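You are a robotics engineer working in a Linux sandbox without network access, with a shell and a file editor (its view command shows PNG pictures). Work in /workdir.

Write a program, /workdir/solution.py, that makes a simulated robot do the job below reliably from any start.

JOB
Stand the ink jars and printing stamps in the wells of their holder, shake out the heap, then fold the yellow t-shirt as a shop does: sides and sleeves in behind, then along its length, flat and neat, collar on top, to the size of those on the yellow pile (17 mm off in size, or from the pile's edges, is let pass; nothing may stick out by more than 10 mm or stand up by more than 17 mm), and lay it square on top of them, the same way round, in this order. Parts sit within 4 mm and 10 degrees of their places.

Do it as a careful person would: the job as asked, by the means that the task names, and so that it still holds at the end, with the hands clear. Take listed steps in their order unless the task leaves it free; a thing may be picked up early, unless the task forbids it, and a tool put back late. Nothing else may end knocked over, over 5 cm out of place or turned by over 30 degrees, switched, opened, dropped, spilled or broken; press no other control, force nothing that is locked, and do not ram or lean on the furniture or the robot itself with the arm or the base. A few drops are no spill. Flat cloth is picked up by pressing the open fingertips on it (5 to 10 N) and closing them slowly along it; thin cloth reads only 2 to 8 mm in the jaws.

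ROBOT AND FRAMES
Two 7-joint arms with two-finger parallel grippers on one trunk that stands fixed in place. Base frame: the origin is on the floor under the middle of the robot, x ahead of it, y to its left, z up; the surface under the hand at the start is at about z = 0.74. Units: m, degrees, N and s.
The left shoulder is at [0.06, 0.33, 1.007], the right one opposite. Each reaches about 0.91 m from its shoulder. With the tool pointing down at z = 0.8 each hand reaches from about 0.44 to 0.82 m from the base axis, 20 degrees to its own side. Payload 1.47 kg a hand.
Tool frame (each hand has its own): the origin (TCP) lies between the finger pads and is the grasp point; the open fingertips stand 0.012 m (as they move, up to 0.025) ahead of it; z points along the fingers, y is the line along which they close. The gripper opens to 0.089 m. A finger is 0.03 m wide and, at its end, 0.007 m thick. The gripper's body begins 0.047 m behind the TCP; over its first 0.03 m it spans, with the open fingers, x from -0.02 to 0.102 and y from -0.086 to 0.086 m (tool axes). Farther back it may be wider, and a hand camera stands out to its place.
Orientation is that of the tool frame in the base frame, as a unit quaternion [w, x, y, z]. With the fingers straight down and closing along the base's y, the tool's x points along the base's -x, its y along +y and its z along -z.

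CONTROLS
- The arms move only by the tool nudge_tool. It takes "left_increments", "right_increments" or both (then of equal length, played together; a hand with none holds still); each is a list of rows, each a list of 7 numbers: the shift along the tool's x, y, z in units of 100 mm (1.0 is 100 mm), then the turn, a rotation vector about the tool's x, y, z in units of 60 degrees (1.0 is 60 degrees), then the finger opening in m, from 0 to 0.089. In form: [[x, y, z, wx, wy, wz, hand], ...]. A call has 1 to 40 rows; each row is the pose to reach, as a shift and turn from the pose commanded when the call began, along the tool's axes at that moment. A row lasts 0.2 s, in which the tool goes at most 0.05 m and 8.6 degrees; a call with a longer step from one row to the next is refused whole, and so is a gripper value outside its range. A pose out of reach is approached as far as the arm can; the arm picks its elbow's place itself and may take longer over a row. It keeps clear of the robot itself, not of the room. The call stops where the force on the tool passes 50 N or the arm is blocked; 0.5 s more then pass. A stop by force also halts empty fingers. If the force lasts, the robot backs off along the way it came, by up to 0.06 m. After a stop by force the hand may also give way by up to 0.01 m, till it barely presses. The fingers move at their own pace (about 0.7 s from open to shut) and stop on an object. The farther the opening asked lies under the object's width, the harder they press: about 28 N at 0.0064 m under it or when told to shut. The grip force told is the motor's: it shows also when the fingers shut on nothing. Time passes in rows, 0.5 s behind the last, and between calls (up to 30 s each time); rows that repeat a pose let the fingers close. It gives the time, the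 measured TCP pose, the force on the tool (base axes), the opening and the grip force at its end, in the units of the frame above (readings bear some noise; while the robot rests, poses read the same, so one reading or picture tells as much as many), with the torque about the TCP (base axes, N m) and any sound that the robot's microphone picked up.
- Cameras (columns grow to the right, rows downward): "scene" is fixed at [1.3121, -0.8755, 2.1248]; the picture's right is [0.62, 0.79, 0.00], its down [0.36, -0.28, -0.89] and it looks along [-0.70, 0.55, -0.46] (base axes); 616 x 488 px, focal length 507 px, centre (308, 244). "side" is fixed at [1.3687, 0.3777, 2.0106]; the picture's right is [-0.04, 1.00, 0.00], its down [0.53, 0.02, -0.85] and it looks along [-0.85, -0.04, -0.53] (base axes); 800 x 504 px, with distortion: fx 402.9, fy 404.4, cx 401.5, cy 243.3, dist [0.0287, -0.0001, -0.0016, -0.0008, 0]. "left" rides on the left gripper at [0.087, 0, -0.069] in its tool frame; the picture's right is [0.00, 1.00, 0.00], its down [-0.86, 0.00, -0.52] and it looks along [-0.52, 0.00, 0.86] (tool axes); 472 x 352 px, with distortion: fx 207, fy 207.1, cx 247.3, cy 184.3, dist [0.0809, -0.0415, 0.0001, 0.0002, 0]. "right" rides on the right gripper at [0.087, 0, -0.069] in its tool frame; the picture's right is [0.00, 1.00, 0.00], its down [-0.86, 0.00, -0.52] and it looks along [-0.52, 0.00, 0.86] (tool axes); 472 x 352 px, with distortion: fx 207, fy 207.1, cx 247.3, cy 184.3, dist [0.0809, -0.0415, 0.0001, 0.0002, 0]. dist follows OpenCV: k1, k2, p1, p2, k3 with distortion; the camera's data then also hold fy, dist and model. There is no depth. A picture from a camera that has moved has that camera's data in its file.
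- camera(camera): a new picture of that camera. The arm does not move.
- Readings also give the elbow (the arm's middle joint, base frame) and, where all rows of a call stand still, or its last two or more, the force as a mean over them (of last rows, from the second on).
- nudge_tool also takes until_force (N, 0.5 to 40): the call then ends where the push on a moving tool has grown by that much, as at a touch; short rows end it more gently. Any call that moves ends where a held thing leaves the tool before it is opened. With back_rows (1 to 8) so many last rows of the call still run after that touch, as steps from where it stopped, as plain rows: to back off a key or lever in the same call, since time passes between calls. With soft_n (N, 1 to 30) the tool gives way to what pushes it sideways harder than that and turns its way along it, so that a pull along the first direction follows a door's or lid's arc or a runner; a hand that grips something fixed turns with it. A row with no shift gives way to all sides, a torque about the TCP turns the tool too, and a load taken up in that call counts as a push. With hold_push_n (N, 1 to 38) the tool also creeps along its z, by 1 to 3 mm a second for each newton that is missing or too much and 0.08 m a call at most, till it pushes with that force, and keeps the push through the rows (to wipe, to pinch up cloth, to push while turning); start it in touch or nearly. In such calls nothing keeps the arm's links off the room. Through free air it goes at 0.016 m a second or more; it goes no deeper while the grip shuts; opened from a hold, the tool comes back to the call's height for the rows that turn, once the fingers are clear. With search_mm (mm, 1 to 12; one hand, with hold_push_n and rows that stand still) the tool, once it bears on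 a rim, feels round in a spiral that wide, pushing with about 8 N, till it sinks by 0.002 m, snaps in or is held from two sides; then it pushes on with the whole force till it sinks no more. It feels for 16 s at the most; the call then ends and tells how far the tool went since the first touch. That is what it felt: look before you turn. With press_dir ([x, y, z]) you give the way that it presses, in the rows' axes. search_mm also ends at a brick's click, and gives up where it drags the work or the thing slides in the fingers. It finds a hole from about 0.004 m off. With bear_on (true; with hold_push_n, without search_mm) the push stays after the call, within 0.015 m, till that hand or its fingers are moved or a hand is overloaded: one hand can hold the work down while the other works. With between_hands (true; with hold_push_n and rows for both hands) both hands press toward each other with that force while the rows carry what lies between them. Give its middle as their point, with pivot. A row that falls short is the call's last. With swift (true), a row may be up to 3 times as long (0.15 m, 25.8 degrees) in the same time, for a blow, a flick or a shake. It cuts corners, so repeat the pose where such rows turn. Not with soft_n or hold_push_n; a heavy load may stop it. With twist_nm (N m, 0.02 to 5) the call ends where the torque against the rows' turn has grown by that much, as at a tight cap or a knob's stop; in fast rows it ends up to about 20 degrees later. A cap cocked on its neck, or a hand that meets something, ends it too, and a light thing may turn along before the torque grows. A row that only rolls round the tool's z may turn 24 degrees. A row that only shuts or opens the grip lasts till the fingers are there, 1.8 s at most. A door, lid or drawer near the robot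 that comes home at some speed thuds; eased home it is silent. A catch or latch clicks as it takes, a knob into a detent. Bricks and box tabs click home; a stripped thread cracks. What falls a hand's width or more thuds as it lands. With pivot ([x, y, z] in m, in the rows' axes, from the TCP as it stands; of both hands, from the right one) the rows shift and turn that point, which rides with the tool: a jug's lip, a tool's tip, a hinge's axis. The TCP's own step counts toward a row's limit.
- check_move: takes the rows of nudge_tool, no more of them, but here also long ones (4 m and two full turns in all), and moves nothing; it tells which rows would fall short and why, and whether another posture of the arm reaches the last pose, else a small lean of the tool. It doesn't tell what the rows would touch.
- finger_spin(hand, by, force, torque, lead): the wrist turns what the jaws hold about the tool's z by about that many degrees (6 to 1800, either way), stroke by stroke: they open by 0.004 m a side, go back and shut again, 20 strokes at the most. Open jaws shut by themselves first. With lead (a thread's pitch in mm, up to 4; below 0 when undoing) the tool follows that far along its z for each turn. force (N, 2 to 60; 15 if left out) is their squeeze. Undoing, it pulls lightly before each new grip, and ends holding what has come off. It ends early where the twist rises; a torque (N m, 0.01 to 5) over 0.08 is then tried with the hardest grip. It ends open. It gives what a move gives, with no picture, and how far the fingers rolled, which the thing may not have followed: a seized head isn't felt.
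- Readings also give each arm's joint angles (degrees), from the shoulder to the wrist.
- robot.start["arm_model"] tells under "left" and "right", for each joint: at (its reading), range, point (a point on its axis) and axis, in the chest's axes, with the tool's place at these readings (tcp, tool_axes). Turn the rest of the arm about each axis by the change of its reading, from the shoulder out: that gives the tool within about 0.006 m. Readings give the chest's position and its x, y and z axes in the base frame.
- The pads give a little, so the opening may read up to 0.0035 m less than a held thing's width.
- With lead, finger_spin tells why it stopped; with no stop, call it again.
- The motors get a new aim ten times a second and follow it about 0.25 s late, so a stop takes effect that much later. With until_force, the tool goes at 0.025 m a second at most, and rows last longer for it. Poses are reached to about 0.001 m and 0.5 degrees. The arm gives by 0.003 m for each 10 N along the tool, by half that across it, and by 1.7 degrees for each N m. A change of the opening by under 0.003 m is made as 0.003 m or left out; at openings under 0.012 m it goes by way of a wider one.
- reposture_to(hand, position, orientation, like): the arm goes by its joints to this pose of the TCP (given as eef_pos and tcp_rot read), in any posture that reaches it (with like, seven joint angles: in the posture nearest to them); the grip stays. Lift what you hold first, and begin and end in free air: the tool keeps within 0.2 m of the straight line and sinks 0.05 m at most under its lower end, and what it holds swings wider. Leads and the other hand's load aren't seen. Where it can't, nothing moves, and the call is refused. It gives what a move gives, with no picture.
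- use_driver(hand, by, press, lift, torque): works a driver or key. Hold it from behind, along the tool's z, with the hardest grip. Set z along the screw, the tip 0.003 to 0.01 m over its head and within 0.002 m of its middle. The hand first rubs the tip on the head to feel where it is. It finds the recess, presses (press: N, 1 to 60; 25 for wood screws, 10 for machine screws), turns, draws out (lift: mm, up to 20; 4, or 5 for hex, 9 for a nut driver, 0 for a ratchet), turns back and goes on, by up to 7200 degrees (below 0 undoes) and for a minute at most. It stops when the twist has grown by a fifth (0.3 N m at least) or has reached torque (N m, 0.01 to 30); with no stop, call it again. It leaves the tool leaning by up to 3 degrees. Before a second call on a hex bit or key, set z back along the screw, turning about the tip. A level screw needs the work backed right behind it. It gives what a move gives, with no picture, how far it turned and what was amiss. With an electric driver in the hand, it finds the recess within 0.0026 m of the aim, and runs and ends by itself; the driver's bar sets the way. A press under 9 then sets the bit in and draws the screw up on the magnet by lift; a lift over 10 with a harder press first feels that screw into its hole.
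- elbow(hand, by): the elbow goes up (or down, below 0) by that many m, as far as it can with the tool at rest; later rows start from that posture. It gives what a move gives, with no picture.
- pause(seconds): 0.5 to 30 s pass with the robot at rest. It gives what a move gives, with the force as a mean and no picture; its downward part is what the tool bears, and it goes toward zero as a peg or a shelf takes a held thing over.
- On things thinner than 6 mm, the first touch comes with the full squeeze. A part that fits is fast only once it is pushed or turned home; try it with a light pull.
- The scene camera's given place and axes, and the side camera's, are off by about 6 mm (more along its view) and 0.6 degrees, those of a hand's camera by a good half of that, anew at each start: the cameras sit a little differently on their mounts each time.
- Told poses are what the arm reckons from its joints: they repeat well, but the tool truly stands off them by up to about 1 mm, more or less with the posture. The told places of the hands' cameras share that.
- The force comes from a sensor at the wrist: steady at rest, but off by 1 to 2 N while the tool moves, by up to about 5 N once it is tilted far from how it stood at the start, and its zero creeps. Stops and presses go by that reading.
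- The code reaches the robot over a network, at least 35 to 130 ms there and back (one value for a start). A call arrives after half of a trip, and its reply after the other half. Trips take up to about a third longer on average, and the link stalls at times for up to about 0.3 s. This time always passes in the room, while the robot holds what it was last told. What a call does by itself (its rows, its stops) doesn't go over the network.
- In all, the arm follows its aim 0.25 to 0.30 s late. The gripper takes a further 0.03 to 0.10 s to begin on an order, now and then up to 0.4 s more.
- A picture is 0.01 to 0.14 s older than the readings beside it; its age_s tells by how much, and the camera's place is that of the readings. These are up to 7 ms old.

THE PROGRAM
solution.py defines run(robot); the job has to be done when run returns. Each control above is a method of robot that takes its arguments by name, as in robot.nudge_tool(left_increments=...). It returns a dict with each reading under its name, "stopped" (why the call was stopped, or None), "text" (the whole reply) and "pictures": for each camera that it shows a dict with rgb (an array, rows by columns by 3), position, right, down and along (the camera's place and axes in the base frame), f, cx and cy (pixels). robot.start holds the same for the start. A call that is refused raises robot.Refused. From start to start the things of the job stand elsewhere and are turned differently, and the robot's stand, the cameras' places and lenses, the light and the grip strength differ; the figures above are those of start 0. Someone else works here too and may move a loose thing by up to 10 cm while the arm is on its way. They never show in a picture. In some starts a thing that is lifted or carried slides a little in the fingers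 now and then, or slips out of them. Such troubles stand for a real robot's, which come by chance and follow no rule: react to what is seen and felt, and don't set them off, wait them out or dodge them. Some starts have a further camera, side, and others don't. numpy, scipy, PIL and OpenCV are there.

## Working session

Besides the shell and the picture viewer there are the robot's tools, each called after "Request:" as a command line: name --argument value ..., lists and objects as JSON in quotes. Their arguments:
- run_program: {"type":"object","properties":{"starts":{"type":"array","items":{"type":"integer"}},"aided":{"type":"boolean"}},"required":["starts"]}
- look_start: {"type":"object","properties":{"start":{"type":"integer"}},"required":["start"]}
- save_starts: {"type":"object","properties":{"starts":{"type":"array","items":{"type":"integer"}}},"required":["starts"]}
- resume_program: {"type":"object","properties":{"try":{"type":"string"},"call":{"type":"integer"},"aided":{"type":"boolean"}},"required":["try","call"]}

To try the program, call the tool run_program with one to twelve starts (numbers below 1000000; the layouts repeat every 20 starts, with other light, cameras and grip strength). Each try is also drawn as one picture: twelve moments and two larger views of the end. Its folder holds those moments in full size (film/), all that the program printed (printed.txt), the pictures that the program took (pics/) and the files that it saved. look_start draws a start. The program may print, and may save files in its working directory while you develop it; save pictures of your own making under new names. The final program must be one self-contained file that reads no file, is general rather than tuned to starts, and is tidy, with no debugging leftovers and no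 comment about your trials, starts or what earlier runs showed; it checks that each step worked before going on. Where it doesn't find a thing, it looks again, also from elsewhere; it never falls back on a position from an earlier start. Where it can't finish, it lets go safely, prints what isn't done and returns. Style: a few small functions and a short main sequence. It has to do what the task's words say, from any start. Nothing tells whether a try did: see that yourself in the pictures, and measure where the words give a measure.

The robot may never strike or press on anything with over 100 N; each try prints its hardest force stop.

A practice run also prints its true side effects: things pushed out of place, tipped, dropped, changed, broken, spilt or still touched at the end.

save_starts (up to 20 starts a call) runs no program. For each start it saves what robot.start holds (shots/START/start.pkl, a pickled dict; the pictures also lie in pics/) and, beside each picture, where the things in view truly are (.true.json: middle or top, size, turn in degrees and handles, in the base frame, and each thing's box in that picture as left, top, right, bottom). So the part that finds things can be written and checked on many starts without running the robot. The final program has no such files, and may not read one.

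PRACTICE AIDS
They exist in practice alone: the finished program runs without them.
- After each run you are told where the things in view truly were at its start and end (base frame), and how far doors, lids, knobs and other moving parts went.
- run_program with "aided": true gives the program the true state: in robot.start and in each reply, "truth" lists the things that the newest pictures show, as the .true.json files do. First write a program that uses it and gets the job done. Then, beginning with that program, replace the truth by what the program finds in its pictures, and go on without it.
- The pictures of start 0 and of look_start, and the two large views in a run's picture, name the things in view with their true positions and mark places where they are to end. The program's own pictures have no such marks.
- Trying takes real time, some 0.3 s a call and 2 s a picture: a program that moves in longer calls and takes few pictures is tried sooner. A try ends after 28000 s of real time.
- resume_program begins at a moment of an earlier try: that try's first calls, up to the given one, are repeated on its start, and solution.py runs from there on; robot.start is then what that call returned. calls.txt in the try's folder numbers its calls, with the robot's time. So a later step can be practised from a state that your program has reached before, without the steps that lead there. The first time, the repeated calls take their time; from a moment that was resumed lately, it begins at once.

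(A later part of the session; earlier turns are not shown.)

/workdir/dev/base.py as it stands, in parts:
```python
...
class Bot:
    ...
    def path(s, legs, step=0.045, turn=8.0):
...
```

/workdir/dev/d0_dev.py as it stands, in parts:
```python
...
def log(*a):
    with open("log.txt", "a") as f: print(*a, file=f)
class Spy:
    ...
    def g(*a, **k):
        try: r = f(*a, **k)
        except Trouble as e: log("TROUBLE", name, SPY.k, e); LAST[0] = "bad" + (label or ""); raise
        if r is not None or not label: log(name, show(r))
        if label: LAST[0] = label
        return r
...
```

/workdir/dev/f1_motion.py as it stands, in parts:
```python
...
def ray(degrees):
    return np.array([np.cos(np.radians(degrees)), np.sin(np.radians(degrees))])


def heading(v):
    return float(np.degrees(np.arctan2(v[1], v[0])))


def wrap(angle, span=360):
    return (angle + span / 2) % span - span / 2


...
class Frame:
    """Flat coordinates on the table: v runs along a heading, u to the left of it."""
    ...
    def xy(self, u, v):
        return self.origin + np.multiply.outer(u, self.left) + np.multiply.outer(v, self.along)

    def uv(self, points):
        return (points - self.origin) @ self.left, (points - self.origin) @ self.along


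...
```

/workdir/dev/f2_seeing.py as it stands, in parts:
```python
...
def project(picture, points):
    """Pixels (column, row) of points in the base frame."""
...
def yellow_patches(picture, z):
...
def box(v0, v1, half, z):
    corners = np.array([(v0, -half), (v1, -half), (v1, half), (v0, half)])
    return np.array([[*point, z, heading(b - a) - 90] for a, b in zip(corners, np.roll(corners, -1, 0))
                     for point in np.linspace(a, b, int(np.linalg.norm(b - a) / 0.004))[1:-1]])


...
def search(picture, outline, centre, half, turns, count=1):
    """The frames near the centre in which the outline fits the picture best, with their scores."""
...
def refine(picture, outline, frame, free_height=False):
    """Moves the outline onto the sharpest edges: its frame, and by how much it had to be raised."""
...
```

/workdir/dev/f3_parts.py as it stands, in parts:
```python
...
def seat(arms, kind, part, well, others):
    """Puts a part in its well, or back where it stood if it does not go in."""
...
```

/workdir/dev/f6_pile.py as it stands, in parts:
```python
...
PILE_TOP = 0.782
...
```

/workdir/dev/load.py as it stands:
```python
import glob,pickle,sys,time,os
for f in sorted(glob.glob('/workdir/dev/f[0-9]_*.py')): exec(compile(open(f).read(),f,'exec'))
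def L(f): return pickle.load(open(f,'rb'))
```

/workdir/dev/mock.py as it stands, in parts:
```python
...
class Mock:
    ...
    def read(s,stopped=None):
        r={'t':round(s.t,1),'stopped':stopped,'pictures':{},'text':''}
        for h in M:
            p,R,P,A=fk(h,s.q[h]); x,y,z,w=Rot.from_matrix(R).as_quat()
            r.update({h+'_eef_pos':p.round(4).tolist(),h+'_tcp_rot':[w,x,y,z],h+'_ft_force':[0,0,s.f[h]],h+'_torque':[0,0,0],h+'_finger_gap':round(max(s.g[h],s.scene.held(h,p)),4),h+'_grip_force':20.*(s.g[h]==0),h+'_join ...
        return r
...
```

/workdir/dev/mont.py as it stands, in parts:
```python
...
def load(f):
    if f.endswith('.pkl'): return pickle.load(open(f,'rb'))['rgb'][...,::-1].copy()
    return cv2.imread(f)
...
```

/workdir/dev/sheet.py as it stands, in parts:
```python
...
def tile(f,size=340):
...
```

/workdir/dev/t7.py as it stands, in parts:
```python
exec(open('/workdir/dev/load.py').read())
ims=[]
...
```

Request:
run_program --starts '[1,7,8,12,15,16,17,14]' --aided true

```text
start 1: the program ran to its end; ended at 390 s after 284 calls; force stops 0; side effects: none; picture: runs/014_start1/film.png
truly, at the start (base frame, m): fabric ink jar middle [0.315, 0.128, 0.775], turned -90.0 degrees; fabric ink jar middle [0.383, 0.14, 0.775], turned -90.0 degrees; fabric ink jar middle [0.451, 0.128, 0.775], turned -90.0 degrees; printing stamp middle [0.516, 0.133, 0.767], turned -90.0 degrees; printing stamp middle [0.572, 0.133, 0.767], turned -90.0 degrees; yellow t-shirt middle [0.323, -0.133, 0.772], its own corners (two of the hem, then the upper outer ends) [[0.244, -0.138, 0.741], [0.316, -0.129, 0.741], [0.372, -0.231, 0.741], [0.268, -0.056, 0.741]], the middle of its top edge [0.407, -0.155, 0.745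], 21% lying open; ink holder middle [0.44, 0.246, 0.757], turned -90.0 degrees; ink board middle [0.44, 0.188, 0.748], turned -90.0 degrees
truly, at the end (base frame, m): fabric ink jar middle [0.315, 0.128, 0.775], turned -90.0 degrees; fabric ink jar middle [0.385, 0.247, 0.781], turned -90.0 degrees; fabric ink jar middle [0.451, 0.128, 0.775], turned -90.0 degrees; printing stamp middle [0.516, 0.133, 0.767], turned -89.0 degrees; printing stamp middle [0.572, 0.132, 0.767], turned -89.0 degrees; yellow t-shirt middle [0.323, -0.133, 0.772], its own corners (two of the hem, then the upper outer ends) [[0.244, -0.138, 0.741], [0.316, -0.129, 0.741], [0.372, -0.231, 0.741], [0.268, -0.056, 0.741]], the middle of its top edge [0.407, -0.155, 0.745], 21% lying open; folded yellow t-shirt middle [0.596, -0.643, 0.771], turned -64.0 degrees; ink holder middle [0.441, 0.246, 0.757], turned -90.0 degrees; ink board middle [0.44, 0.188, 0.748], turned -90.0 degrees

start 7: the program ran to its end; ended at 516 s after 355 calls; force stops 0; side effects: none; picture: runs/014_start7/film.png
truly, at the start (base frame, m): fabric ink jar middle [0.315, 0.128, 0.775], turned -90.0 degrees; fabric ink jar middle [0.383, 0.14, 0.775], turned -90.0 degrees; fabric ink jar middle [0.451, 0.128, 0.775], turned -90.0 degrees; printing stamp middle [0.516, 0.133, 0.767], turned -90.0 degrees; printing stamp middle [0.572, 0.133, 0.767], turned -90.0 degrees; yellow t-shirt middle [0.317, -0.151, 0.772], its own corners (two of the hem, then the upper outer ends) [[0.396, -0.147, 0.741], [0.324, -0.156, 0.741], [0.268, -0.053, 0.741], [0.372, -0.228, 0.741]], the middle of its top edge [0.233, -0.129, 0.745], 21% lying open; ink holder middle [0.44, 0.246, 0.757],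 turned -90.0 degrees; ink board middle [0.44, 0.188, 0.748], turned -90.0 degrees
truly, at the end (base frame, m): fabric ink jar middle [0.315, 0.128, 0.775], turned -90.0 degrees; fabric ink jar middle [0.384, 0.244, 0.781], turned -90.0 degrees; fabric ink jar middle [0.451, 0.128, 0.775], turned -90.0 degrees; printing stamp middle [0.507, 0.245, 0.773], turned -90.0 degrees; printing stamp middle [0.572, 0.132, 0.767], turned -89.0 degrees; yellow t-shirt middle [0.317, -0.151, 0.772], its own corners (two of the hem, then the upper outer ends) [[0.396, -0.147, 0.741], [0.324, -0.156, 0.741], [0.268, -0.053, 0.741], [0.372, -0.228, 0.741]], the middle of its top edge [0.233, -0.129, 0.745], 21% lying open; folded yellow t-shirt middle [0.45, -0.676, 0.771], turned -107.0 degrees; folded yellow t-shirt middle [0.446, -0.678, 0.75], turned -108.0 degrees; ink holder middle [0.44, 0.246, 0.757], turned -90.0 degrees; ink board middle [0.44, 0.188, 0.748], turned -90.0 degrees

start 8: the program ran to its end; ended at 370 s after 263 calls; force stops 0; side effects: none; picture: runs/014_start8/film.png
truly, at the start (base frame, m): fabric ink jar middle [0.315, 0.128, 0.775], turned -90.0 degrees; fabric ink jar middle [0.383, 0.14, 0.775], turned -90.0 degrees; fabric ink jar middle [0.451, 0.128, 0.775], turned -90.0 degrees; printing stamp middle [0.516, 0.133, 0.767], turned -90.0 degrees; printing stamp middle [0.572, 0.133, 0.767], turned -90.0 degrees; yellow t-shirt middle [0.317, -0.151, 0.772], its own corners (two of the hem, then the upper outer ends) [[0.396, -0.147, 0.741], [0.324, -0.156, 0.741], [0.268, -0.053, 0.741], [0.372, -0.228, 0.741]], the middle of its top edge [0.233, -0.129, 0.745], 21% lying open; ink holder middle [0.44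, 0.246, 0.757], turned -90.0 degrees; ink board middle [0.44, 0.188, 0.748], turned -90.0 degrees
truly, at the end (base frame, m): fabric ink jar middle [0.315, 0.128, 0.775], turned -90.0 degrees; fabric ink jar middle [0.384, 0.246, 0.781], turned -90.0 degrees; fabric ink jar middle [0.451, 0.128, 0.775], turned -90.0 degrees; printing stamp middle [0.517, 0.135, 0.767], turned -91.0 degrees; printing stamp middle [0.572, 0.133, 0.767], turned -90.0 degrees; yellow t-shirt middle [0.317, -0.151, 0.772], its own corners (two of the hem, then the upper outer ends) [[0.396, -0.147, 0.741], [0.324, -0.156, 0.741], [0.268, -0.053, 0.741], [0.372, -0.228, 0.741]], the middle of its top edge [0.233, -0.129, 0.745], 21% lying open; folded yellow t-shirt middle [0.65, -0.691, 0.771], turned -72.0 degrees; ink holder middle [0.44, 0.246, 0.757], turned -90.0 degrees; folded yellow t-shirt middle [0.653, -0.692, 0.75], turned -72.0 degrees; ink board middle [0.44, 0.188, 0.748], turned -90.0 degrees

start 12: the program ran to its end; ended at 323 s after 223 calls; force stops 0; side effects: none; picture: runs/014_start12/film.png
truly, at the start (base frame, m): fabric ink jar middle [0.315, 0.128, 0.775], turned -90.0 degrees; fabric ink jar middle [0.383, 0.14, 0.775], turned -90.0 degrees; fabric ink jar middle [0.451, 0.128, 0.775], turned -90.0 degrees; printing stamp middle [0.516, 0.133, 0.767], turned -90.0 degrees; printing stamp middle [0.572, 0.133, 0.767], turned -90.0 degrees; yellow t-shirt middle [0.317, -0.151, 0.772], its own corners (two of the hem, then the upper outer ends) [[0.396, -0.147, 0.741], [0.324, -0.156, 0.741], [0.268, -0.053, 0.741], [0.372, -0.228, 0.741]], the middle of its top edge [0.233, -0.129, 0.745], 21% lying open; ink holder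 middle [0.44, 0.246, 0.757], turned -90.0 degrees; ink board middle [0.44, 0.188, 0.748], turned -90.0 degrees
truly, at the end (base frame, m): fabric ink jar middle [0.325, 0.247, 0.781], turned -89.0 degrees; fabric ink jar middle [0.385, 0.247, 0.781], turned -90.0 degrees; fabric ink jar middle [0.449, 0.246, 0.781], turned -90.0 degrees; printing stamp middle [0.509, 0.245, 0.773], turned -90.0 degrees; printing stamp middle [0.563, 0.246, 0.773], turned -90.0 degrees; yellow t-shirt middle [0.317, -0.151, 0.772], its own corners (two of the hem, then the upper outer ends) [[0.396, -0.147, 0.741], [0.324, -0.156, 0.741], [0.268, -0.053, 0.741], [0.372, -0.228, 0.741]], the middle of its top edge [0.233, -0.129, 0.745], 21% lying open; folded yellow t-shirt middle [0.57, -0.748, 0.771], turned -88.0 degrees; folded yellow t-shirt middle [0.57, -0.748, 0.75], turned -89.0 degrees; ink holder middle [0.441, 0.246, 0.757], turned -90.0 degrees; ink board middle [0.44, 0.188, 0.748], turned -90.0 degrees

start 15: the program ran to its end; ended at 417 s after 308 calls; force stops 0; side effects: none; picture: runs/014_start15/film.png
truly, at the start (base frame, m): fabric ink jar middle [0.315, 0.128, 0.775], turned -90.0 degrees; fabric ink jar middle [0.383, 0.14, 0.775], turned -90.0 degrees; fabric ink jar middle [0.451, 0.128, 0.775], turned -90.0 degrees; printing stamp middle [0.516, 0.133, 0.767], turned -90.0 degrees; printing stamp middle [0.572, 0.133, 0.767], turned -90.0 degrees; yellow t-shirt middle [0.317, -0.151, 0.772], its own corners (two of the hem, then the upper outer ends) [[0.396, -0.147, 0.741], [0.324, -0.156, 0.741], [0.268, -0.053, 0.741], [0.372, -0.228, 0.741]], the middle of its top edge [0.233, -0.129, 0.745], 21% lying open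; ink holder middle [0.44, 0.246, 0.757], turned -90.0 degrees; ink board middle [0.44, 0.188, 0.748], turned -90.0 degrees
truly, at the end (base frame, m): fabric ink jar middle [0.315, 0.128, 0.775], turned -90.0 degrees; fabric ink jar middle [0.386, 0.245, 0.781], turned -89.0 degrees; fabric ink jar middle [0.451, 0.128, 0.775], turned -90.0 degrees; printing stamp middle [0.517, 0.132, 0.767], turned -90.0 degrees; printing stamp middle [0.564, 0.158, 0.767], turned -84.0 degrees; yellow t-shirt middle [0.317, -0.151, 0.772], its own corners (two of the hem, then the upper outer ends) [[0.396, -0.147, 0.741], [0.324, -0.156, 0.741], [0.268, -0.053, 0.741], [0.372, -0.228, 0.741]], the middle of its top edge [0.233, -0.129, 0.745], 21% lying open; folded yellow t-shirt middle [0.656, -0.635, 0.771], turned -101.0 degrees; folded yellow t-shirt middle [0.653, -0.64, 0.75], turned -103.0 degrees; ink holder middle [0.44, 0.246, 0.757], turned -90.0 degrees; ink board middle [0.44, 0.188, 0.748], turned -90.0 degrees

start 16: the program ran to its end; ended at 393 s after 279 calls; force stops 0; side effects: none; picture: runs/014_start16/film.png
truly, at the start (base frame, m): fabric ink jar middle [0.315, 0.128, 0.775], turned -90.0 degrees; fabric ink jar middle [0.383, 0.14, 0.775], turned -90.0 degrees; fabric ink jar middle [0.451, 0.128, 0.775], turned -90.0 degrees; printing stamp middle [0.516, 0.133, 0.767], turned -90.0 degrees; printing stamp middle [0.572, 0.133, 0.767], turned -90.0 degrees; yellow t-shirt middle [0.323, -0.133, 0.772], its own corners (two of the hem, then the upper outer ends) [[0.244, -0.138, 0.741], [0.316, -0.129, 0.741], [0.372, -0.231, 0.741], [0.268, -0.056, 0.741]], the middle of its top edge [0.407, -0.155, 0.745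], 21% lying open; ink holder middle [0.44, 0.246, 0.757], turned -90.0 degrees; ink board middle [0.44, 0.188, 0.748], turned -90.0 degrees
truly, at the end (base frame, m): fabric ink jar middle [0.324, 0.247, 0.781], turned -89.0 degrees; fabric ink jar middle [0.386, 0.246, 0.781], turned -90.0 degrees; fabric ink jar middle [0.449, 0.246, 0.781], turned -90.0 degrees; printing stamp middle [0.508, 0.245, 0.773], turned -89.0 degrees; printing stamp middle [0.562, 0.245, 0.773], turned -89.0 degrees; yellow t-shirt middle [0.323, -0.133, 0.772], its own corners (two of the hem, then the upper outer ends) [[0.244, -0.138, 0.741], [0.316, -0.129, 0.741], [0.372, -0.231, 0.741], [0.268, -0.056, 0.741]], the middle of its top edge [0.407, -0.155, 0.745], 21% lying open; folded yellow t-shirt middle [0.694, -0.718, 0.771], turned -105.0 degrees; folded yellow t-shirt middle [0.702, -0.722, 0.75], turned -108.0 degrees; ink holder middle [0.441, 0.246, 0.757], turned -90.0 degrees; ink board middle [0.44, 0.188, 0.748], turned -90.0 degrees

start 17: the program ran to its end; ended at 360 s after 250 calls; force stops 0; side effects: none; picture: runs/014_start17/film.png
truly, at the start (base frame, m): fabric ink jar middle [0.315, 0.128, 0.775], turned -90.0 degrees; fabric ink jar middle [0.383, 0.14, 0.775], turned -90.0 degrees; fabric ink jar middle [0.451, 0.128, 0.775], turned -90.0 degrees; printing stamp middle [0.516, 0.133, 0.767], turned -90.0 degrees; printing stamp middle [0.572, 0.133, 0.767], turned -90.0 degrees; yellow t-shirt middle [0.323, -0.133, 0.772], its own corners (two of the hem, then the upper outer ends) [[0.244, -0.137, 0.741], [0.316, -0.128, 0.741], [0.372, -0.231, 0.741], [0.268, -0.056, 0.741]], the middle of its top edge [0.407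, -0.155, 0.745], 21% lying open; ink holder middle [0.44, 0.246, 0.757], turned -90.0 degrees; ink board middle [0.44, 0.188, 0.748], turned -90.0 degrees
truly, at the end (base frame, m): fabric ink jar middle [0.315, 0.128, 0.775], turned -90.0 degrees; fabric ink jar middle [0.386, 0.246, 0.781], turned -90.0 degrees; fabric ink jar middle [0.451, 0.128, 0.775], turned -90.0 degrees; printing stamp middle [0.519, 0.136, 0.767], turned -90.0 degrees; printing stamp middle [0.572, 0.134, 0.767], turned -90.0 degrees; yellow t-shirt middle [0.323, -0.133, 0.772], its own corners (two of the hem, then the upper outer ends) [[0.244, -0.137, 0.741], [0.316, -0.128, 0.741], [0.372, -0.231, 0.741], [0.268, -0.056, 0.741]], the middle of its top edge [0.407, -0.155, 0.745], 21% lying open; folded yellow t-shirt middle [0.53, -0.64, 0.771], turned -59.0 degrees; ink holder middle [0.441, 0.246, 0.757], turned -90.0 degrees; folded yellow t-shirt middle [0.527, -0.646, 0.75], turned -61.0 degrees; ink board middle [0.44, 0.188, 0.748], turned -90.0 degrees

start 14: the program ran to its end; ended at 488 s after 354 calls; force stops 0; side effects: none; picture: runs/014_start14/film.png
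truly, at the start (base frame, m): fabric ink jar middle [0.315, 0.128, 0.775], turned -90.0 degrees; fabric ink jar middle [0.383, 0.14, 0.775], turned -90.0 degrees; fabric ink jar middle [0.451, 0.128, 0.775], turned -90.0 degrees; printing stamp middle [0.516, 0.133, 0.767], turned -90.0 degrees; printing stamp middle [0.572, 0.133, 0.767], turned -90.0 degrees; yellow t-shirt middle [0.317, -0.151, 0.772], its own corners (two of the hem, then the upper outer ends) [[0.396, -0.147, 0.741], [0.324, -0.156, 0.741], [0.268, -0.053, 0.741], [0.372, -0.228, 0.741]], the middle of its top edge [0.233, -0.129, 0.745], 21% lying open; ink holder middle [0.44, 0.246, 0.757], turned -90.0 degrees; ink board middle [0.44, 0.188, 0.748], turned -90.0 degrees
truly, at the end (base frame, m): fabric ink jar middle [0.315, 0.128, 0.775], turned -90.0 degrees; fabric ink jar middle [0.384, 0.246, 0.781], turned -90.0 degrees; fabric ink jar middle [0.448, 0.246, 0.781], turned -90.0 degrees; printing stamp middle [0.509, 0.129, 0.767], turned -84.0 degrees; printing stamp middle [0.56, 0.246, 0.773], turned -90.0 degrees; yellow t-shirt middle [0.317, -0.151, 0.772], its own corners (two of the hem, then the upper outer ends) [[0.396, -0.147, 0.741], [0.324, -0.156, 0.741], [0.268, -0.053, 0.741], [0.372, -0.228, 0.741]], the middle of its top edge [0.233, -0.129, 0.745], 21% lying open; folded yellow t-shirt middle [0.472, -0.647, 0.771], turned -89.0 degrees; folded yellow t-shirt middle [0.473, -0.648, 0.75], turned -89.0 degrees; ink holder middle [0.44, 0.246, 0.757], turned -90.0 degrees; ink board middle [0.44, 0.188, 0.748], turned -90.0 degrees
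```

```bash
cd /workdir; cat > dev/seatlog.py <<'E'
import sys,re,glob,pickle
import numpy as np
for d in sys.argv[1:]:
    L=open(d+'/log.txt').read().split('\n'); print(d[5:],[l[15:35] for l in L if l.startswith('shift')], sum('TROUBLE seat' in l for l in L))
    n=0
    for k,l in enumerate(L):
        if l.startswith('aim'):
            seq=[]; lc=[x for x in L[:k] if x.startswith('look_close')][-1]
            for x in L[k+1:]:
                if x.startswith('lower_into'): break
                m=re.search(r'L(\[.*?\]) g(\S+) F(\[.*?\]) T(\[.*?\]) q',x)
                if m: seq.append([np.array(eval(v)) for v in m.groups()])
            n+=1
            if n<5: print('  ','jar' if seq[0][1]>.035 else 'stp',lc[11:],l[4:],seq[2][0],'dF',(seq[2][2]-seq[1][2]).round(1),'dT',(seq[2][3]-seq[1][3]).round(2),seq[-1][0][2],x[11:12])
E
python3 dev/seatlog.py runs/014_start{1,8,12,17}; cat > /tmp/q.py <<'E'
import sys,pickle,glob; sys.path[:0]=['/workdir/dev','/workdir']
import numpy as np, cv2
out=[]
fs=sorted(glob.glob('runs/014_start1/shot*raw*.pkl'))
for i in (4,6,8,10):
    p=pickle.load(open(fs[i],'rb')); out.append(cv2.resize(p['rgb'][100:330,130:370],None,fx=2,fy=2,interpolation=cv2.INTER_CUBIC))
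cv2.imwrite('v/b.png',np.hstack(out)[...,::-1])
E
python3 /tmp/q.py
```

```text
014_start1 ["[-2.7, 0.8, -2.2], '"] 7
   jar F(0.3848,0.2460,4.6) ([0.3848 0.246 ],-0.4584) [0.3844 0.2459 0.8295] dF [-0.2 -0.1  0. ] dT [ 0.02 -0.02  0.01] 0.8127 T
   stp F(0.5056,0.2459,-0.5) ([0.5084 0.2461],-0.8782) [0.5085 0.2463 0.8123] dF [-0.7 -0.5  2. ] dT [0.1  0.   0.01] 0.8107 F
   stp F(0.5065,0.2459,-0.6) ([0.5075 0.2451],-0.4317) [0.5074 0.2451 0.8119] dF [-2.1 -0.4  4.1] dT [ 0.13 -0.02  0.03] 0.8119 F
   stp F(0.5600,0.2457,-0.4) ([0.5613 0.2448],-0.2755) [0.5616 0.2456 0.8131] dF [-1.8  0.4  3.4] dT [-0.03  0.02 -0.02] 0.8131 F
014_start8 ["[-3.5, 1.0, -0.5], '"] 9
   jar F(0.3845,0.2465,1.5) ([0.3845 0.2465],0.3438) [0.3847 0.2462 0.8283] dF [0.1 0.4 0. ] dT [-0.06  0.01  0.  ] 0.8124 T
   stp F(0.5055,0.2468,0.3) ([0.5069 0.2468],-1.4483) [0.5079 0.2466 0.8132] dF [-2.2  0.1  5.1] dT [0.09 0.   0.04] 0.8132 F
   stp F(0.5058,0.2469,0.2) ([0.5072 0.247 ],-1.4724) [0.5072 0.2462 0.8122] dF [-1.  -0.1  3.1] dT [0.05 0.   0.01] 0.8122 F
   stp F(0.5058,0.2469,-0.1) ([0.5065 0.2467],0.2074) [0.5068 0.2464 0.8123] dF [-0.8  0.   2.9] dT [0.02 0.04 0.01] 0.8123 F
014_start12 ['[-3.8, -0.6, -3.7], '] 1
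   jar F(0.3852,0.2461,0.1) ([0.3852 0.2461],0.6875) [0.3851 0.2461 0.829 ] dF [0.3 0.  0.1] dT [0.   0.05 0.  ] 0.8143 T
   stp F(0.5064,0.2455,-0.2) ([0.5071 0.2452],1.0262) [0.5077 0.2458 0.8127] dF [-2.2 -0.1  4.5] dT [ 0.13 -0.01  0.04] 0.8127 F
   stp F(0.5067,0.2456,0.0) ([0.5069 0.2454],0.8558) [0.5064 0.2452 0.8128] dF [-1.5  0.1  3.3] dT [ 0.07 -0.01  0.03] 0.8128 F
   stp F(0.5070,0.2453,0.0) ([0.5069 0.2447],0.3344) [0.5062 0.2447 0.8111] dF [-0.2  0.   0. ] dT [ 0.   -0.04  0.  ] 0.801 T
014_start17 ["[-1.7, -0.0, 3.0], '"] 8
   jar F(0.3865,0.2452,0.8) ([0.3865 0.2452],0.2292) [0.386  0.2455 0.8284] dF [0.2 0.3 0.3] dT [-0.03  0.02 -0.01] 0.8124 T
   stp F(0.5080,0.2453,0.0) ([0.5092 0.2459],0.6321) [0.5095 0.2459 0.8127] dF [-0.6 -0.3  2.3] dT [ 0.04 -0.02  0.  ] 0.8119 F
   stp F(0.5081,0.2457,-1.3) ([0.5099 0.2466],-1.849) [0.5096 0.2467 0.8141] dF [-2.2  0.   6.6] dT [0.09 0.04 0.04] 0.8141 F
   stp F(0.5080,0.2454,-0.1) ([0.5097 0.2457],-0.0067) [0.51   0.2458 0.8133] dF [-3.   0.7  6.4] dT [0.06 0.   0.  ] 0.8133 F
```

View /workdir/v/b.png

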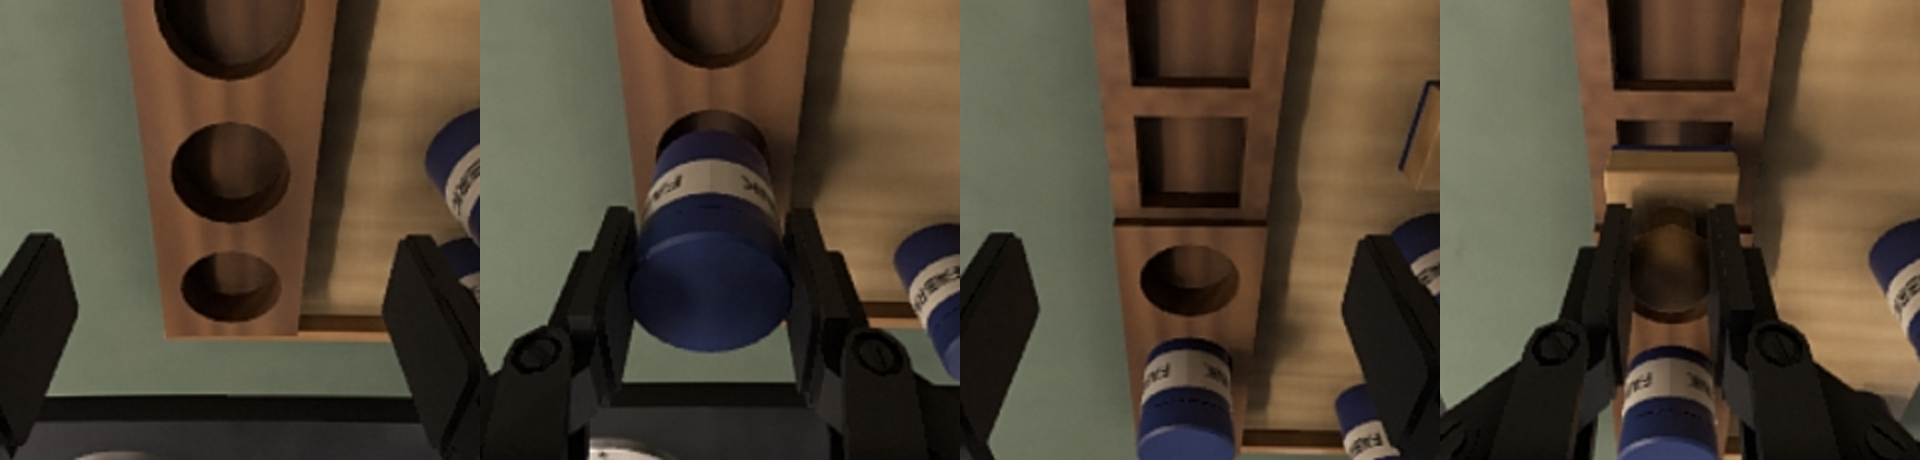

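```bash
cd /workdir; cat > /tmp/q.py <<'E'
import sys,pickle,glob,re
exec(open('/workdir/dev/load.py').read())
rows=[]; ims=[]
for d in sorted(glob.glob('runs/014_start*')):
    Ls=open(d+'/log.txt').read().split('\n')
    for k,l in enumerate(Ls):
        if not l.startswith('aim'): continue
        n=int(Ls[k-1].split()[1]); p=L(glob.glob(f'{d}/shot_{n:03d}*')[0])
        g=lambda x:[np.array(eval(v)) for v in re.search(r'L(\[.*?\]) g(\S+) F(\[.*?\]) T(\[.*?\]) q',x).groups()]
        pre=g(Ls[k-2]); seq=[]
        for x in Ls[k+1:]:
            if x.startswith('lower_into'): break
            if x.startswith('  ['): seq.append(g(x))
        j=max(i for i in range(k) if Ls[i].startswith('look_close')); w=eval(Ls[j][12:]); n2=max(int(y.split()[1]) for y in Ls[:j] if y.startswith('SNAP'))
        rows.append(dict(d=d,p=p,pw=L(glob.glob(f'{d}/shot_{n2:03d}*')[0]),tcp=pre[0],gap=pre[1],well=w,seq=seq,ok=x[11]=='T',aim=eval(re.sub(r'(\d) +([\d-])',r'\1,\2',l[4:]))))
pickle.dump(rows,open('/tmp/seat.pkl','wb'))
st=[r for r in rows if r['gap']<.035]; print(len(rows),len(st),sum(r['ok'] for r in st),[r['ok'] for r in rows if r['gap']>.035])
for r in st[::len(st)//4][:4]:
    p=r['p']; im=cv2.resize(p['rgb'][150:215,205:290],None,fx=5.5,fy=5.5,interpolation=cv2.INTER_CUBIC)
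    f=Frame(r['tcp'][:2],0); dz=r['tcp'][2]-0.025-0.771
    for z,c in ((0.76,(255,0,0)),(0.748,(0,255,0))):
        o=box(-.0205,.0205,.0205,z)[::2]; q=(project(p,np.c_[f.xy(o[:,1],o[:,0]),o[:,2]+dz])-[205,150]+.5)*5.5
        for a in q: cv2.circle(im,tuple(a.astype(int)),1,c,-1)
    ims.append(im)
cv2.imwrite('v/b.png',np.hstack(ims)[...,::-1])
E
python3 /tmp/q.py
```

```text
86 70 6 [True, True, True, False, False, True, True, True, True, True, True, False, True, True, True, True]
```

View /workdir/v/b.png

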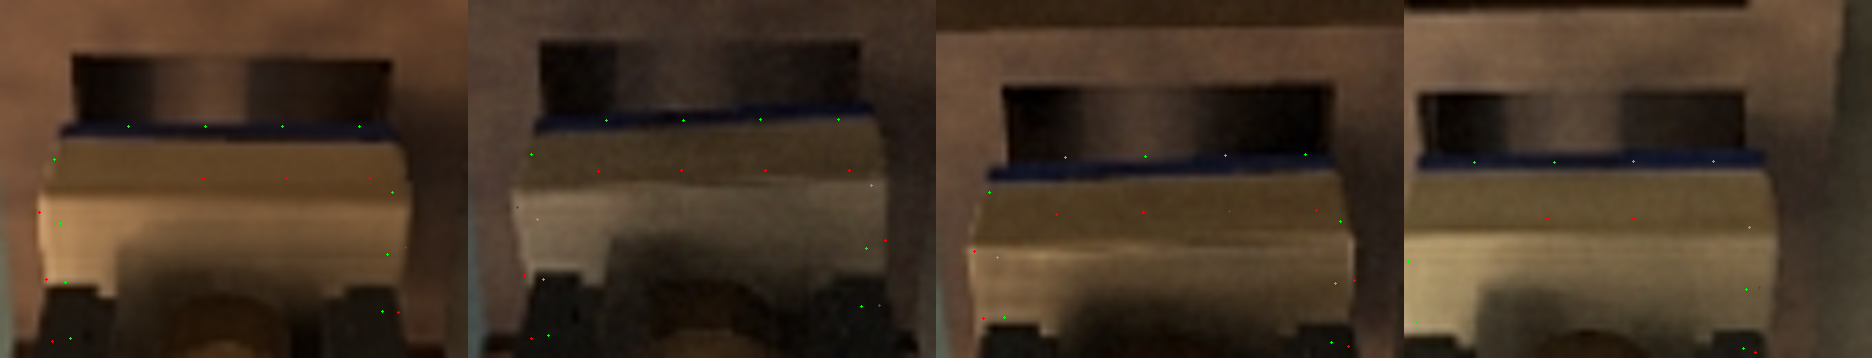

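```bash
cd /workdir; cat > /tmp/q.py <<'E'
import sys,pickle,glob,re
exec(open('/workdir/dev/load.py').read())
rows=L('/tmp/seat.pkl'); seen=set(); ims=[]
for r in rows:
    if r['gap']>.035 or r['d'] in seen: continue
    seen.add(r['d']); p=r['pw']
    Z,X=np.meshgrid(np.arange(0.80,0.735,-0.00025),np.arange(0.545,0.6,0.00025),indexing='ij')
    px=project(p,np.dstack([X,0*X+0.1535,Z])).astype(np.float32); im=cv2.remap(p['rgb'],px,None,cv2.INTER_CUBIC)
    for z in (0.745,0.75,0.755,0.76,0.765): im[round((0.8-z)/0.00025),::6]=(255,0,0)
    ims.append(im)
cv2.imwrite('v/b.png',np.hstack(ims)[...,::-1])
def pts(z1,z2):
    o=[[.0205,u,z,0] for z in (z1,z2) for u in np.linspace(-.017,.017,9)]+[[v,s*.0205,z2,90] for s in (1,-1) for v in np.linspace(.005,.018,5)]
    return np.array(o)
st=[r for r in rows if r['gap']<.035][::3]
def score(p,o,f):
    image = cv2.GaussianBlur(np.log(p["rgb"].astype(np.float32) + 10), (0, 0), 0.7)
    s=o[:, :2] + np.multiply.outer([-0.0008, 0.0008], ray(o[:, 3]).T)
    px=project(p,np.dstack([f.xy(s[...,1],s[...,0]),np.tile(o[:,2],(2,1))]))
    step=np.linalg.norm([np.diff(map_coordinates(image[..., k], px.T[::-1], order=1, mode="nearest"))[:, 0] for k in range(3)], axis=0); return np.mean(step/(step+.2))
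for z1 in (.748,.749,.75):
  for dz in (.012,.013,.014,.015,.016):
    res=[]
    for r in st:
        o=pts(z1,z1+dz)+[0,0,r['tcp'][2]-.025-.771,0]; fs=[refine(r['p'],o,Frame(r['tcp'][:2]+[dx,0],0))[0] for dx in (-.002,0,.002)]
        f=max(fs,key=lambda f:score(r['p'],o,f)); res.append([score(r['p'],o,f),*(1000*(f.origin-r['tcp'][:2])),f.course])
    print(z1,dz,np.mean(res,0).round(3),np.std(res,0).round(2))
E
python3 /tmp/q.py
```

```text
0.748 0.012 [ 0.717 -1.455 -0.098  0.259] [0.07 1.09 0.86 1.74]
0.748 0.013 [ 0.747 -1.195 -0.364  0.134] [0.06 1.07 0.74 1.4 ]
0.748 0.014 [ 0.755 -0.981 -0.487  0.103] [0.04 1.19 0.82 1.46]
0.748 0.015 [ 0.739 -0.703 -0.509  0.04 ] [0.04 1.09 0.91 1.55]
0.748 0.016 [ 0.709  0.116 -0.319 -0.311] [0.03 1.18 0.93 1.73]
0.749 0.012 [ 0.739 -1.022 -0.36   0.434] [0.04 1.15 0.79 1.68]
0.749 0.013 [ 0.753 -0.714 -0.402  0.082] [0.04 1.15 0.8  1.53]
0.749 0.014 [ 0.748 -0.396 -0.484  0.058] [0.04 1.15 0.9  1.47]
0.749 0.015 [ 0.725 -0.025 -0.493  0.061] [0.04 1.06 0.93 1.42]
0.749 0.016 [ 0.695  0.74  -0.349 -0.118] [0.03 1.21 1.12 1.51]
0.75 0.012 [ 0.739 -0.459 -0.434  0.195] [0.04 1.18 0.84 1.55]
0.75 0.013 [ 0.748 -0.089 -0.504  0.099] [0.04 1.15 0.84 1.52]
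0.75 0.014 [ 0.736  0.215 -0.532  0.126] [0.04 1.09 0.91 1.5 ]
0.75 0.015 [ 0.711  0.509 -0.425  0.044] [0.03 1.04 1.16 1.5 ]
0.75 0.016 [ 0.684  1.433 -0.032 -0.163] [0.03 1.18 1.26 1.54]
```

View /workdir/v/b.png

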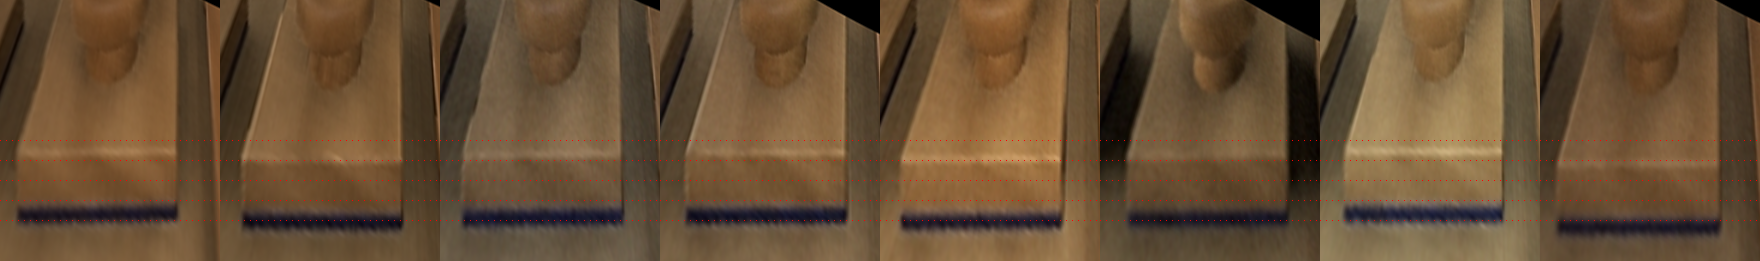

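```bash
cd /workdir; cat > /tmp/q.py <<'E'
import sys,pickle,glob,re
exec(open('/workdir/dev/load.py').read())
rows=L('/tmp/seat.pkl')
def pts(z1,z2):
    return np.array([[.0205,u,z,0] for z in (z1,z2) for u in np.linspace(-.017,.017,9)]+[[v,s*.0205,z2,90] for s in (1,-1) for v in np.linspace(.005,.018,5)])
def score(p,o,f):
    image = cv2.GaussianBlur(np.log(p["rgb"].astype(np.float32) + 10), (0, 0), 0.7)
    s=o[:, :2] + np.multiply.outer([-0.0008, 0.0008], ray(o[:, 3]).T)
    px=project(p,np.dstack([f.xy(s[...,1],s[...,0]),np.tile(o[:,2],(2,1))]))
    step=np.linalg.norm([np.diff(map_coordinates(image[..., k], px.T[::-1], order=1, mode="nearest"))[:, 0] for k in range(3)], axis=0); return np.mean(step/(step+.2))
out=[]
for r in rows:
    if r['gap']>.035: continue
    o=pts(.7495,.7625)+[0,0,r['tcp'][2]-.025-.771,0]; fs=[refine(r['p'],o,Frame(r['tcp'][:2]+[dx,dy],0))[0] for dx in (-.002,0,.002) for dy in (-.001,.001)]
    f=max(fs,key=lambda f:score(r['p'],o,f))
    # well's near part in the same picture
    w=np.array([[.0212,u,.762,0] for u in np.linspace(-.018,.018,9)]+[[v,s*.0212,.762,90] for s in (1,-1) for v in np.linspace(.011,.019,4)])
    g=refine(r['p'],w,Frame(r['well'][:2],r['well'][2]))[0]
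    s=r['seq']; off=(f.origin-r['tcp'][:2]+s[1][0][:2]-r['well'][:2])*1000; hand_yaw0=heading(-r['p']['along'][:2]); dy=f.course-hand_yaw0+r['aim'][1]-r['well'][2]
    out.append((off[0],f"{r['d'][14:]:>2} off {off.round(1)} yaw {dy:.1f} w2 {((g.origin-r['well'][:2])*1000).round(1)} {g.course-r['well'][2]:.1f} z {s[2][0][2]} F{(s[2][2]-s[1][2]).round(0)} T{(s[2][3]-s[1][3]).round(2)} {'OK' if r['ok'] else ''}"))
out.sort()
for o in out[:30]+out[30::5]: print(o[1])
E
python3 /tmp/q.py
```

```text
 7 off [-6.9 -1.2] yaw 0.9 w2 [-0.8 -0.1] 0.0 z 0.8117 F[-0. -0.  3.] T[0.07 0.04 0.  ] 
17 off [-6.6  0.4] yaw 2.6 w2 [-0.2  0. ] 0.7 z 0.8116 F[-1.  0.  3.] T[0.02 0.05 0.03] 
15 off [-6.3  1. ] yaw -1.6 w2 [ 0.3 -0.1] 0.3 z 0.8122 F[1. 0. 2.] T[ 0.1   0.05 -0.01] 
15 off [-6.3  0.1] yaw -1.2 w2 [-0.4  0.4] -0.5 z 0.8129 F[2. 1. 2.] T[-0.04  0.01  0.  ] 
16 off [-6.3  0.2] yaw -0.3 w2 [ 0.1 -0.1] -0.2 z 0.812 F[ 0. -1.  3.] T[-0.15  0.03  0.03] 
 7 off [-6.2  1. ] yaw 0.2 w2 [ 0.3 -0.4] 0.9 z 0.8123 F[0. 1. 3.] T[ 0.14  0.05 -0.02] 
15 off [-6.1  0.3] yaw -0.9 w2 [-0.2 -0.2] -1.1 z 0.8122 F[ 0. -0.  1.] T[ 0.01  0.   -0.01] 
 7 off [-6.  -0.3] yaw 0.5 w2 [-0.1 -0.8] 0.6 z 0.8119 F[ 0. -1.  3.] T[-0.07  0.03  0.03] 
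14 off [-5.9 -1.2] yaw 2.4 w2 [0.2 0.1] -0.3 z 0.8128 F[ 0. -1.  2.] T[0.1  0.05 0.  ] 
14 off [-5.8  0.5] yaw -0.9 w2 [ 0.1 -0.6] 1.0 z 0.8134 F[-0.  0.  3.] T[ 0.   -0.08  0.  ] 
15 off [-5.8 -0.1] yaw -1.4 w2 [ 0.1 -0. ] 0.2 z 0.8128 F[ 1. -1.  3.] T[0.04 0.06 0.02] 
14 off [-5.4 -0.1] yaw 0.5 w2 [ 0.5 -0.1] 0.9 z 0.8128 F[ 0. -0.  2.] T[ 0.03 -0.02  0.  ] 
14 off [-5.3 -0.6] yaw 1.8 w2 [-0.4 -0.2] 0.0 z 0.8133 F[0. 0. 3.] T[-0.06 -0.01  0.  ] 
 8 off [-5.3 -0.1] yaw 0.0 w2 [ 0.1 -0.6] 1.1 z 0.8121 F[0. 0. 3.] T[-0.01  0.11  0.  ] 
 8 off [-5.1 -0.3] yaw -0.1 w2 [ 0.3 -0.2] 0.0 z 0.813 F[-0.  1.  4.] T[-0.04  0.12 -0.04] 
14 off [-2.6  0. ] yaw 1.3 w2 [-0.1  0. ] -1.2 z 0.8125 F[ 0. -0.  3.] T[ 0.04 -0.03  0.  ] 
14 off [-2.   1.1] yaw 0.6 w2 [ 0.  -0.6] 0.1 z 0.8113 F[1. 0. 1.] T[0.02 0.   0.  ] OK
 7 off [-1.7 -0.9] yaw 1.3 w2 [ 0.  -0.1] 1.1 z 0.8114 F[1. 0. 1.] T[ 0.03 -0.07 -0.03] 
 7 off [-1.1 -0.3] yaw -0.1 w2 [-0.2 -1. ] 1.7 z 0.8104 F[ 0.  0. -0.] T[-0.02  0.01  0.01] OK
14 off [-0.1  0.5] yaw -5.2 w2 [-0.1  0.6] -1.4 z 0.813 F[-2.  0.  4.] T[0.   0.   0.01] 
15 off [-0.1  0.2] yaw -5.0 w2 [-0.  -0.2] -0.4 z 0.8123 F[-2. -0.  4.] T[0.08 0.02 0.04] 
 1 off [0.5 0.6] yaw -3.7 w2 [-0.1  0.7] 0.7 z 0.8122 F[-1.  1.  3.] T[-0.05 -0.06  0.01] 
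 1 off [ 0.6 -0.1] yaw 1.4 w2 [-0.1  0.8] 0.5 z 0.8119 F[-2. -0.  4.] T[ 0.13 -0.02  0.03] 
15 off [0.7 0.4] yaw -3.1 w2 [ 0.2 -0.4] 0.2 z 0.8132 F[-1. -0.  4.] T[0.06 0.04 0.02] 
12 off [ 0.8 -0.1] yaw -1.8 w2 [0.1 0.3] 0.1 z 0.8111 F[-0.  0.  0.] T[ 0.   -0.04  0.  ] OK
15 off [1.  0.4] yaw -1.8 w2 [-0.   0.1] -1.3 z 0.8134 F[-3. -0.  4.] T[0.05 0.08 0.04] 
12 off [ 1.  -0.8] yaw 0.2 w2 [ 0.5 -0.4] 0.7 z 0.8104 F[-0. -0. -0.] T[ 0.04 -0.03  0.01] OK
 8 off [1.1 0.5] yaw 0.2 w2 [-0.   0.4] 0.7 z 0.8123 F[-1.  0.  3.] T[0.02 0.04 0.01] 
15 off [1.2 0.2] yaw -1.8 w2 [-0.   0.1] 0.0 z 0.8129 F[-1.  0.  3.] T[0.04 0.05 0.01] 
 1 off [ 1.3 -0.5] yaw 1.8 w2 [-0.3  0.8] -1.1 z 0.8132 F[-1.  0.  3.] T[ 0.01  0.01 -0.01] 
14 off [ 1.4 -0.2] yaw 0.7 w2 [ 0.3 -0.4] 0.5 z 0.8127 F[-1.  0.  2.] T[-0.03  0.01  0.02] 
17 off [ 1.5 -0.3] yaw 0.3 w2 [ 0.6 -0.9] 2.0 z 0.8128 F[-2.  1.  5.] T[-0.04  0.    0.  ] 
17 off [ 1.7 -0.7] yaw 0.9 w2 [ 0.  -0.6] 0.7 z 0.8133 F[-3.  1.  6.] T[0.06 0.   0.  ] 
 1 off [ 1.7 -0.6] yaw 0.3 w2 [0.3 0.5] -1.5 z 0.8131 F[-2.  0.  3.] T[-0.03  0.02 -0.02] 
 1 off [2.  0.4] yaw 0.0 w2 [-0.1  0.8] -0.5 z 0.8134 F[-1.  1.  5.] T[0.09 0.08 0.04] 
12 off [ 2.1 -0.6] yaw 1.6 w2 [ 0.8 -0.1] 0.0 z 0.8127 F[-2. -0.  4.] T[ 0.13 -0.01  0.04] 
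12 off [2.4 0.5] yaw 0.5 w2 [ 0.4 -0.8] 1.0 z 0.8128 F[-2.  0.  3.] T[ 0.07 -0.01  0.03] 
 7 off [ 2.7 -4.5] yaw 0.5 w2 [ 0.1 -0.4] 0.2 z 0.8118 F[-1. -0.  3.] T[0.06 0.   0.01] 
```

```bash
cd /workdir; cat > /tmp/q.py <<'E'
import sys,pickle,glob,re
exec(open('/workdir/dev/load.py').read())
for d in sorted(glob.glob('runs/014_start*')):
    fs=sorted(glob.glob(d+'/shot*pile0.pkl'))[-3:]; P=[L(f) for f in fs]; T=[x for x in P[0]['all'] if x['name'].startswith('folded')]; t=max(T,key=lambda x:x['centre'][2]); lo=min(T,key=lambda x:x['centre'][2])
    R=[]
    for p in P:
        pa=min(yellow_patches(p,PILE_TOP-.008),key=lambda a:np.linalg.norm(a.centre-t['centre'][:2])); c,s,a=cv2.minAreaRect(pa.rim); f=Frame(t['centre'][:2],t['yaw']+90)
        R.append([*(1000*np.array(f.uv(np.array(c)))),wrap(a-t['yaw'],90),*sorted(1000*np.array(s))])
    R=np.array(R); print(d[14:],'plain',R[0].round(1),'mean',R[1:].mean(0).round(1),'half',((R[1]-R[2])/2)[:3].round(1),'lower',(1000*np.array(f.uv(np.array(lo['centre'][:2])))).round(),lo['yaw']-t['yaw'])
E
python3 /tmp/q.py
```

```text
1 plain [  4.8   1.    0.6 180.2 218.1] mean [  1.9  -3.5   0.6 179.6 216.4] half [ 5.1  0.3 -0. ] lower [ 1. -4.] -2.0
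12 plain [  0.9  -4.5   0.7 179.1 215.9] mean [-1.000e-01 -1.500e+00  7.000e-01  1.796e+02  2.161e+02] half [-2.1 -2.7  0.1] lower [5. 0.] -3.0
14 plain [ -2.   -5.2  -0.3 177.2 213.2] mean [  1.   -0.9   0.9 177.3 213.1] half [-5.6  0.8 -0. ] lower [5. 1.] -2.0
15 plain [  3.6  -0.3   0.3 180.3 216.5] mean [ 2.000e-01 -3.300e+00  3.000e-01  1.788e+02  2.143e+02] half [ 2.7 -1.2  0.2] lower [-1. -2.] -2.0
16 plain [  0.5  -2.8   0.5 188.9 227.3] mean [  1.3  -6.    0.3 188.8 227. ] half [ 0.8  0.2 -0.2] lower [ 2. -3.] -2.0
17 plain [ -1.5   5.5   1.4 186.4 226.1] mean [ -0.4  -1.    0.6 186.3 224.8] half [6.1 5.1 0.2] lower [ 0. -4.] -3.0
7 plain [ -0.8  -3.3   0.5 182.3 218.6] mean [ 1.000e-01 -3.800e+00  5.000e-01  1.822e+02  2.176e+02] half [ 0.2  1.  -0. ] lower [ 2. -3.] -2.0
8 plain [ 3.700e+00 -8.000e-01  1.000e-01  1.781e+02  2.153e+02] mean [ 7.000e-01 -1.100e+00  2.000e-01  1.771e+02  2.141e+02] half [ 1.5 -1.2  0.1] lower [ 5. -0.] -3.0
```

```bash
cd /workdir; cat > /tmp/q.py <<'E'
import sys,pickle,glob,re
exec(open('/workdir/dev/load.py').read())
np.set_printoptions(suppress=True)
for d in sorted(glob.glob('runs/014_start*')):
    sh=np.array(eval([l for l in open(d+'/log.txt') if l.startswith('shift')][0][6:])['right'])/1000
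    fs=sorted(glob.glob(d+'/shot*pile0.pkl'))[-3:]; P=[L(f) for f in fs]; T=[x for x in P[0]['all'] if x['name'].startswith('folded')]; t=max(T,key=lambda x:x['centre'][2])
    R=[]
    for p in P:
        al,dn,r=(np.array(p[k]) for k in('along','down','right')); X=-.515*al-.857*dn; Z=.857*al-.515*dn
        p['position']=p['position']+sh[0]*X+sh[1]*r+sh[2]*Z
        pa=min(yellow_patches(p,PILE_TOP-.008),key=lambda a:np.linalg.norm(a.centre-t['centre'][:2])); c,s,a=cv2.minAreaRect(pa.rim); f=Frame(t['centre'][:2],t['yaw']+90)
        R.append([*(1000*np.array(f.uv(np.array(c)))),wrap(a-t['yaw'],90),*sorted(1000*np.array(s))])
    R=np.array(R); print(d[14:],sh*1000,'plain',R[0].round(1),'half',((R[1]-R[2])/2)[:3].round(1))
E
python3 /tmp/q.py
```

```text
1 [-5.3  4.8  2.3] plain [  2.2  -4.8   0.6 178.3 215.5] half [-1.8 -0.6  0.3]
12 [-0.5 -0.9  0.7] plain [  1.9  -4.5   0.7 179.5 216.1] half [-1.7 -3.5  0.1]
14 [ 1.9 -4.4  2.8] plain [  1.1  -1.8   0.9 176.2 213.1] half [-0.4 -0.9  0. ]
15 [-4.1  2.  -0.6] plain [ -0.1  -4.3   1.7 178.9 216.2] half [-1.7 -0.4  0.1]
16 [-7.9  1.1 15.4] plain [ -0.6  -3.4   0.5 180.1 216.9] half [-1.9  0.5 -0.6]
17 [-10.8   4.4  11.2] plain [ -2.3  -0.5   0.4 179.2 217.7] half [-0.9  0.9 -0. ]
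7 [-3.3 -0.6  4.8] plain [ -0.5  -3.9   0.5 179.6 215.9] half [-1.3 -0.3  0.4]
8 [-1.3  1.8 -1.1] plain [  2.7  -2.8   0.1 178.4 215.8] half [-0.9 -1.4  0.1]
```

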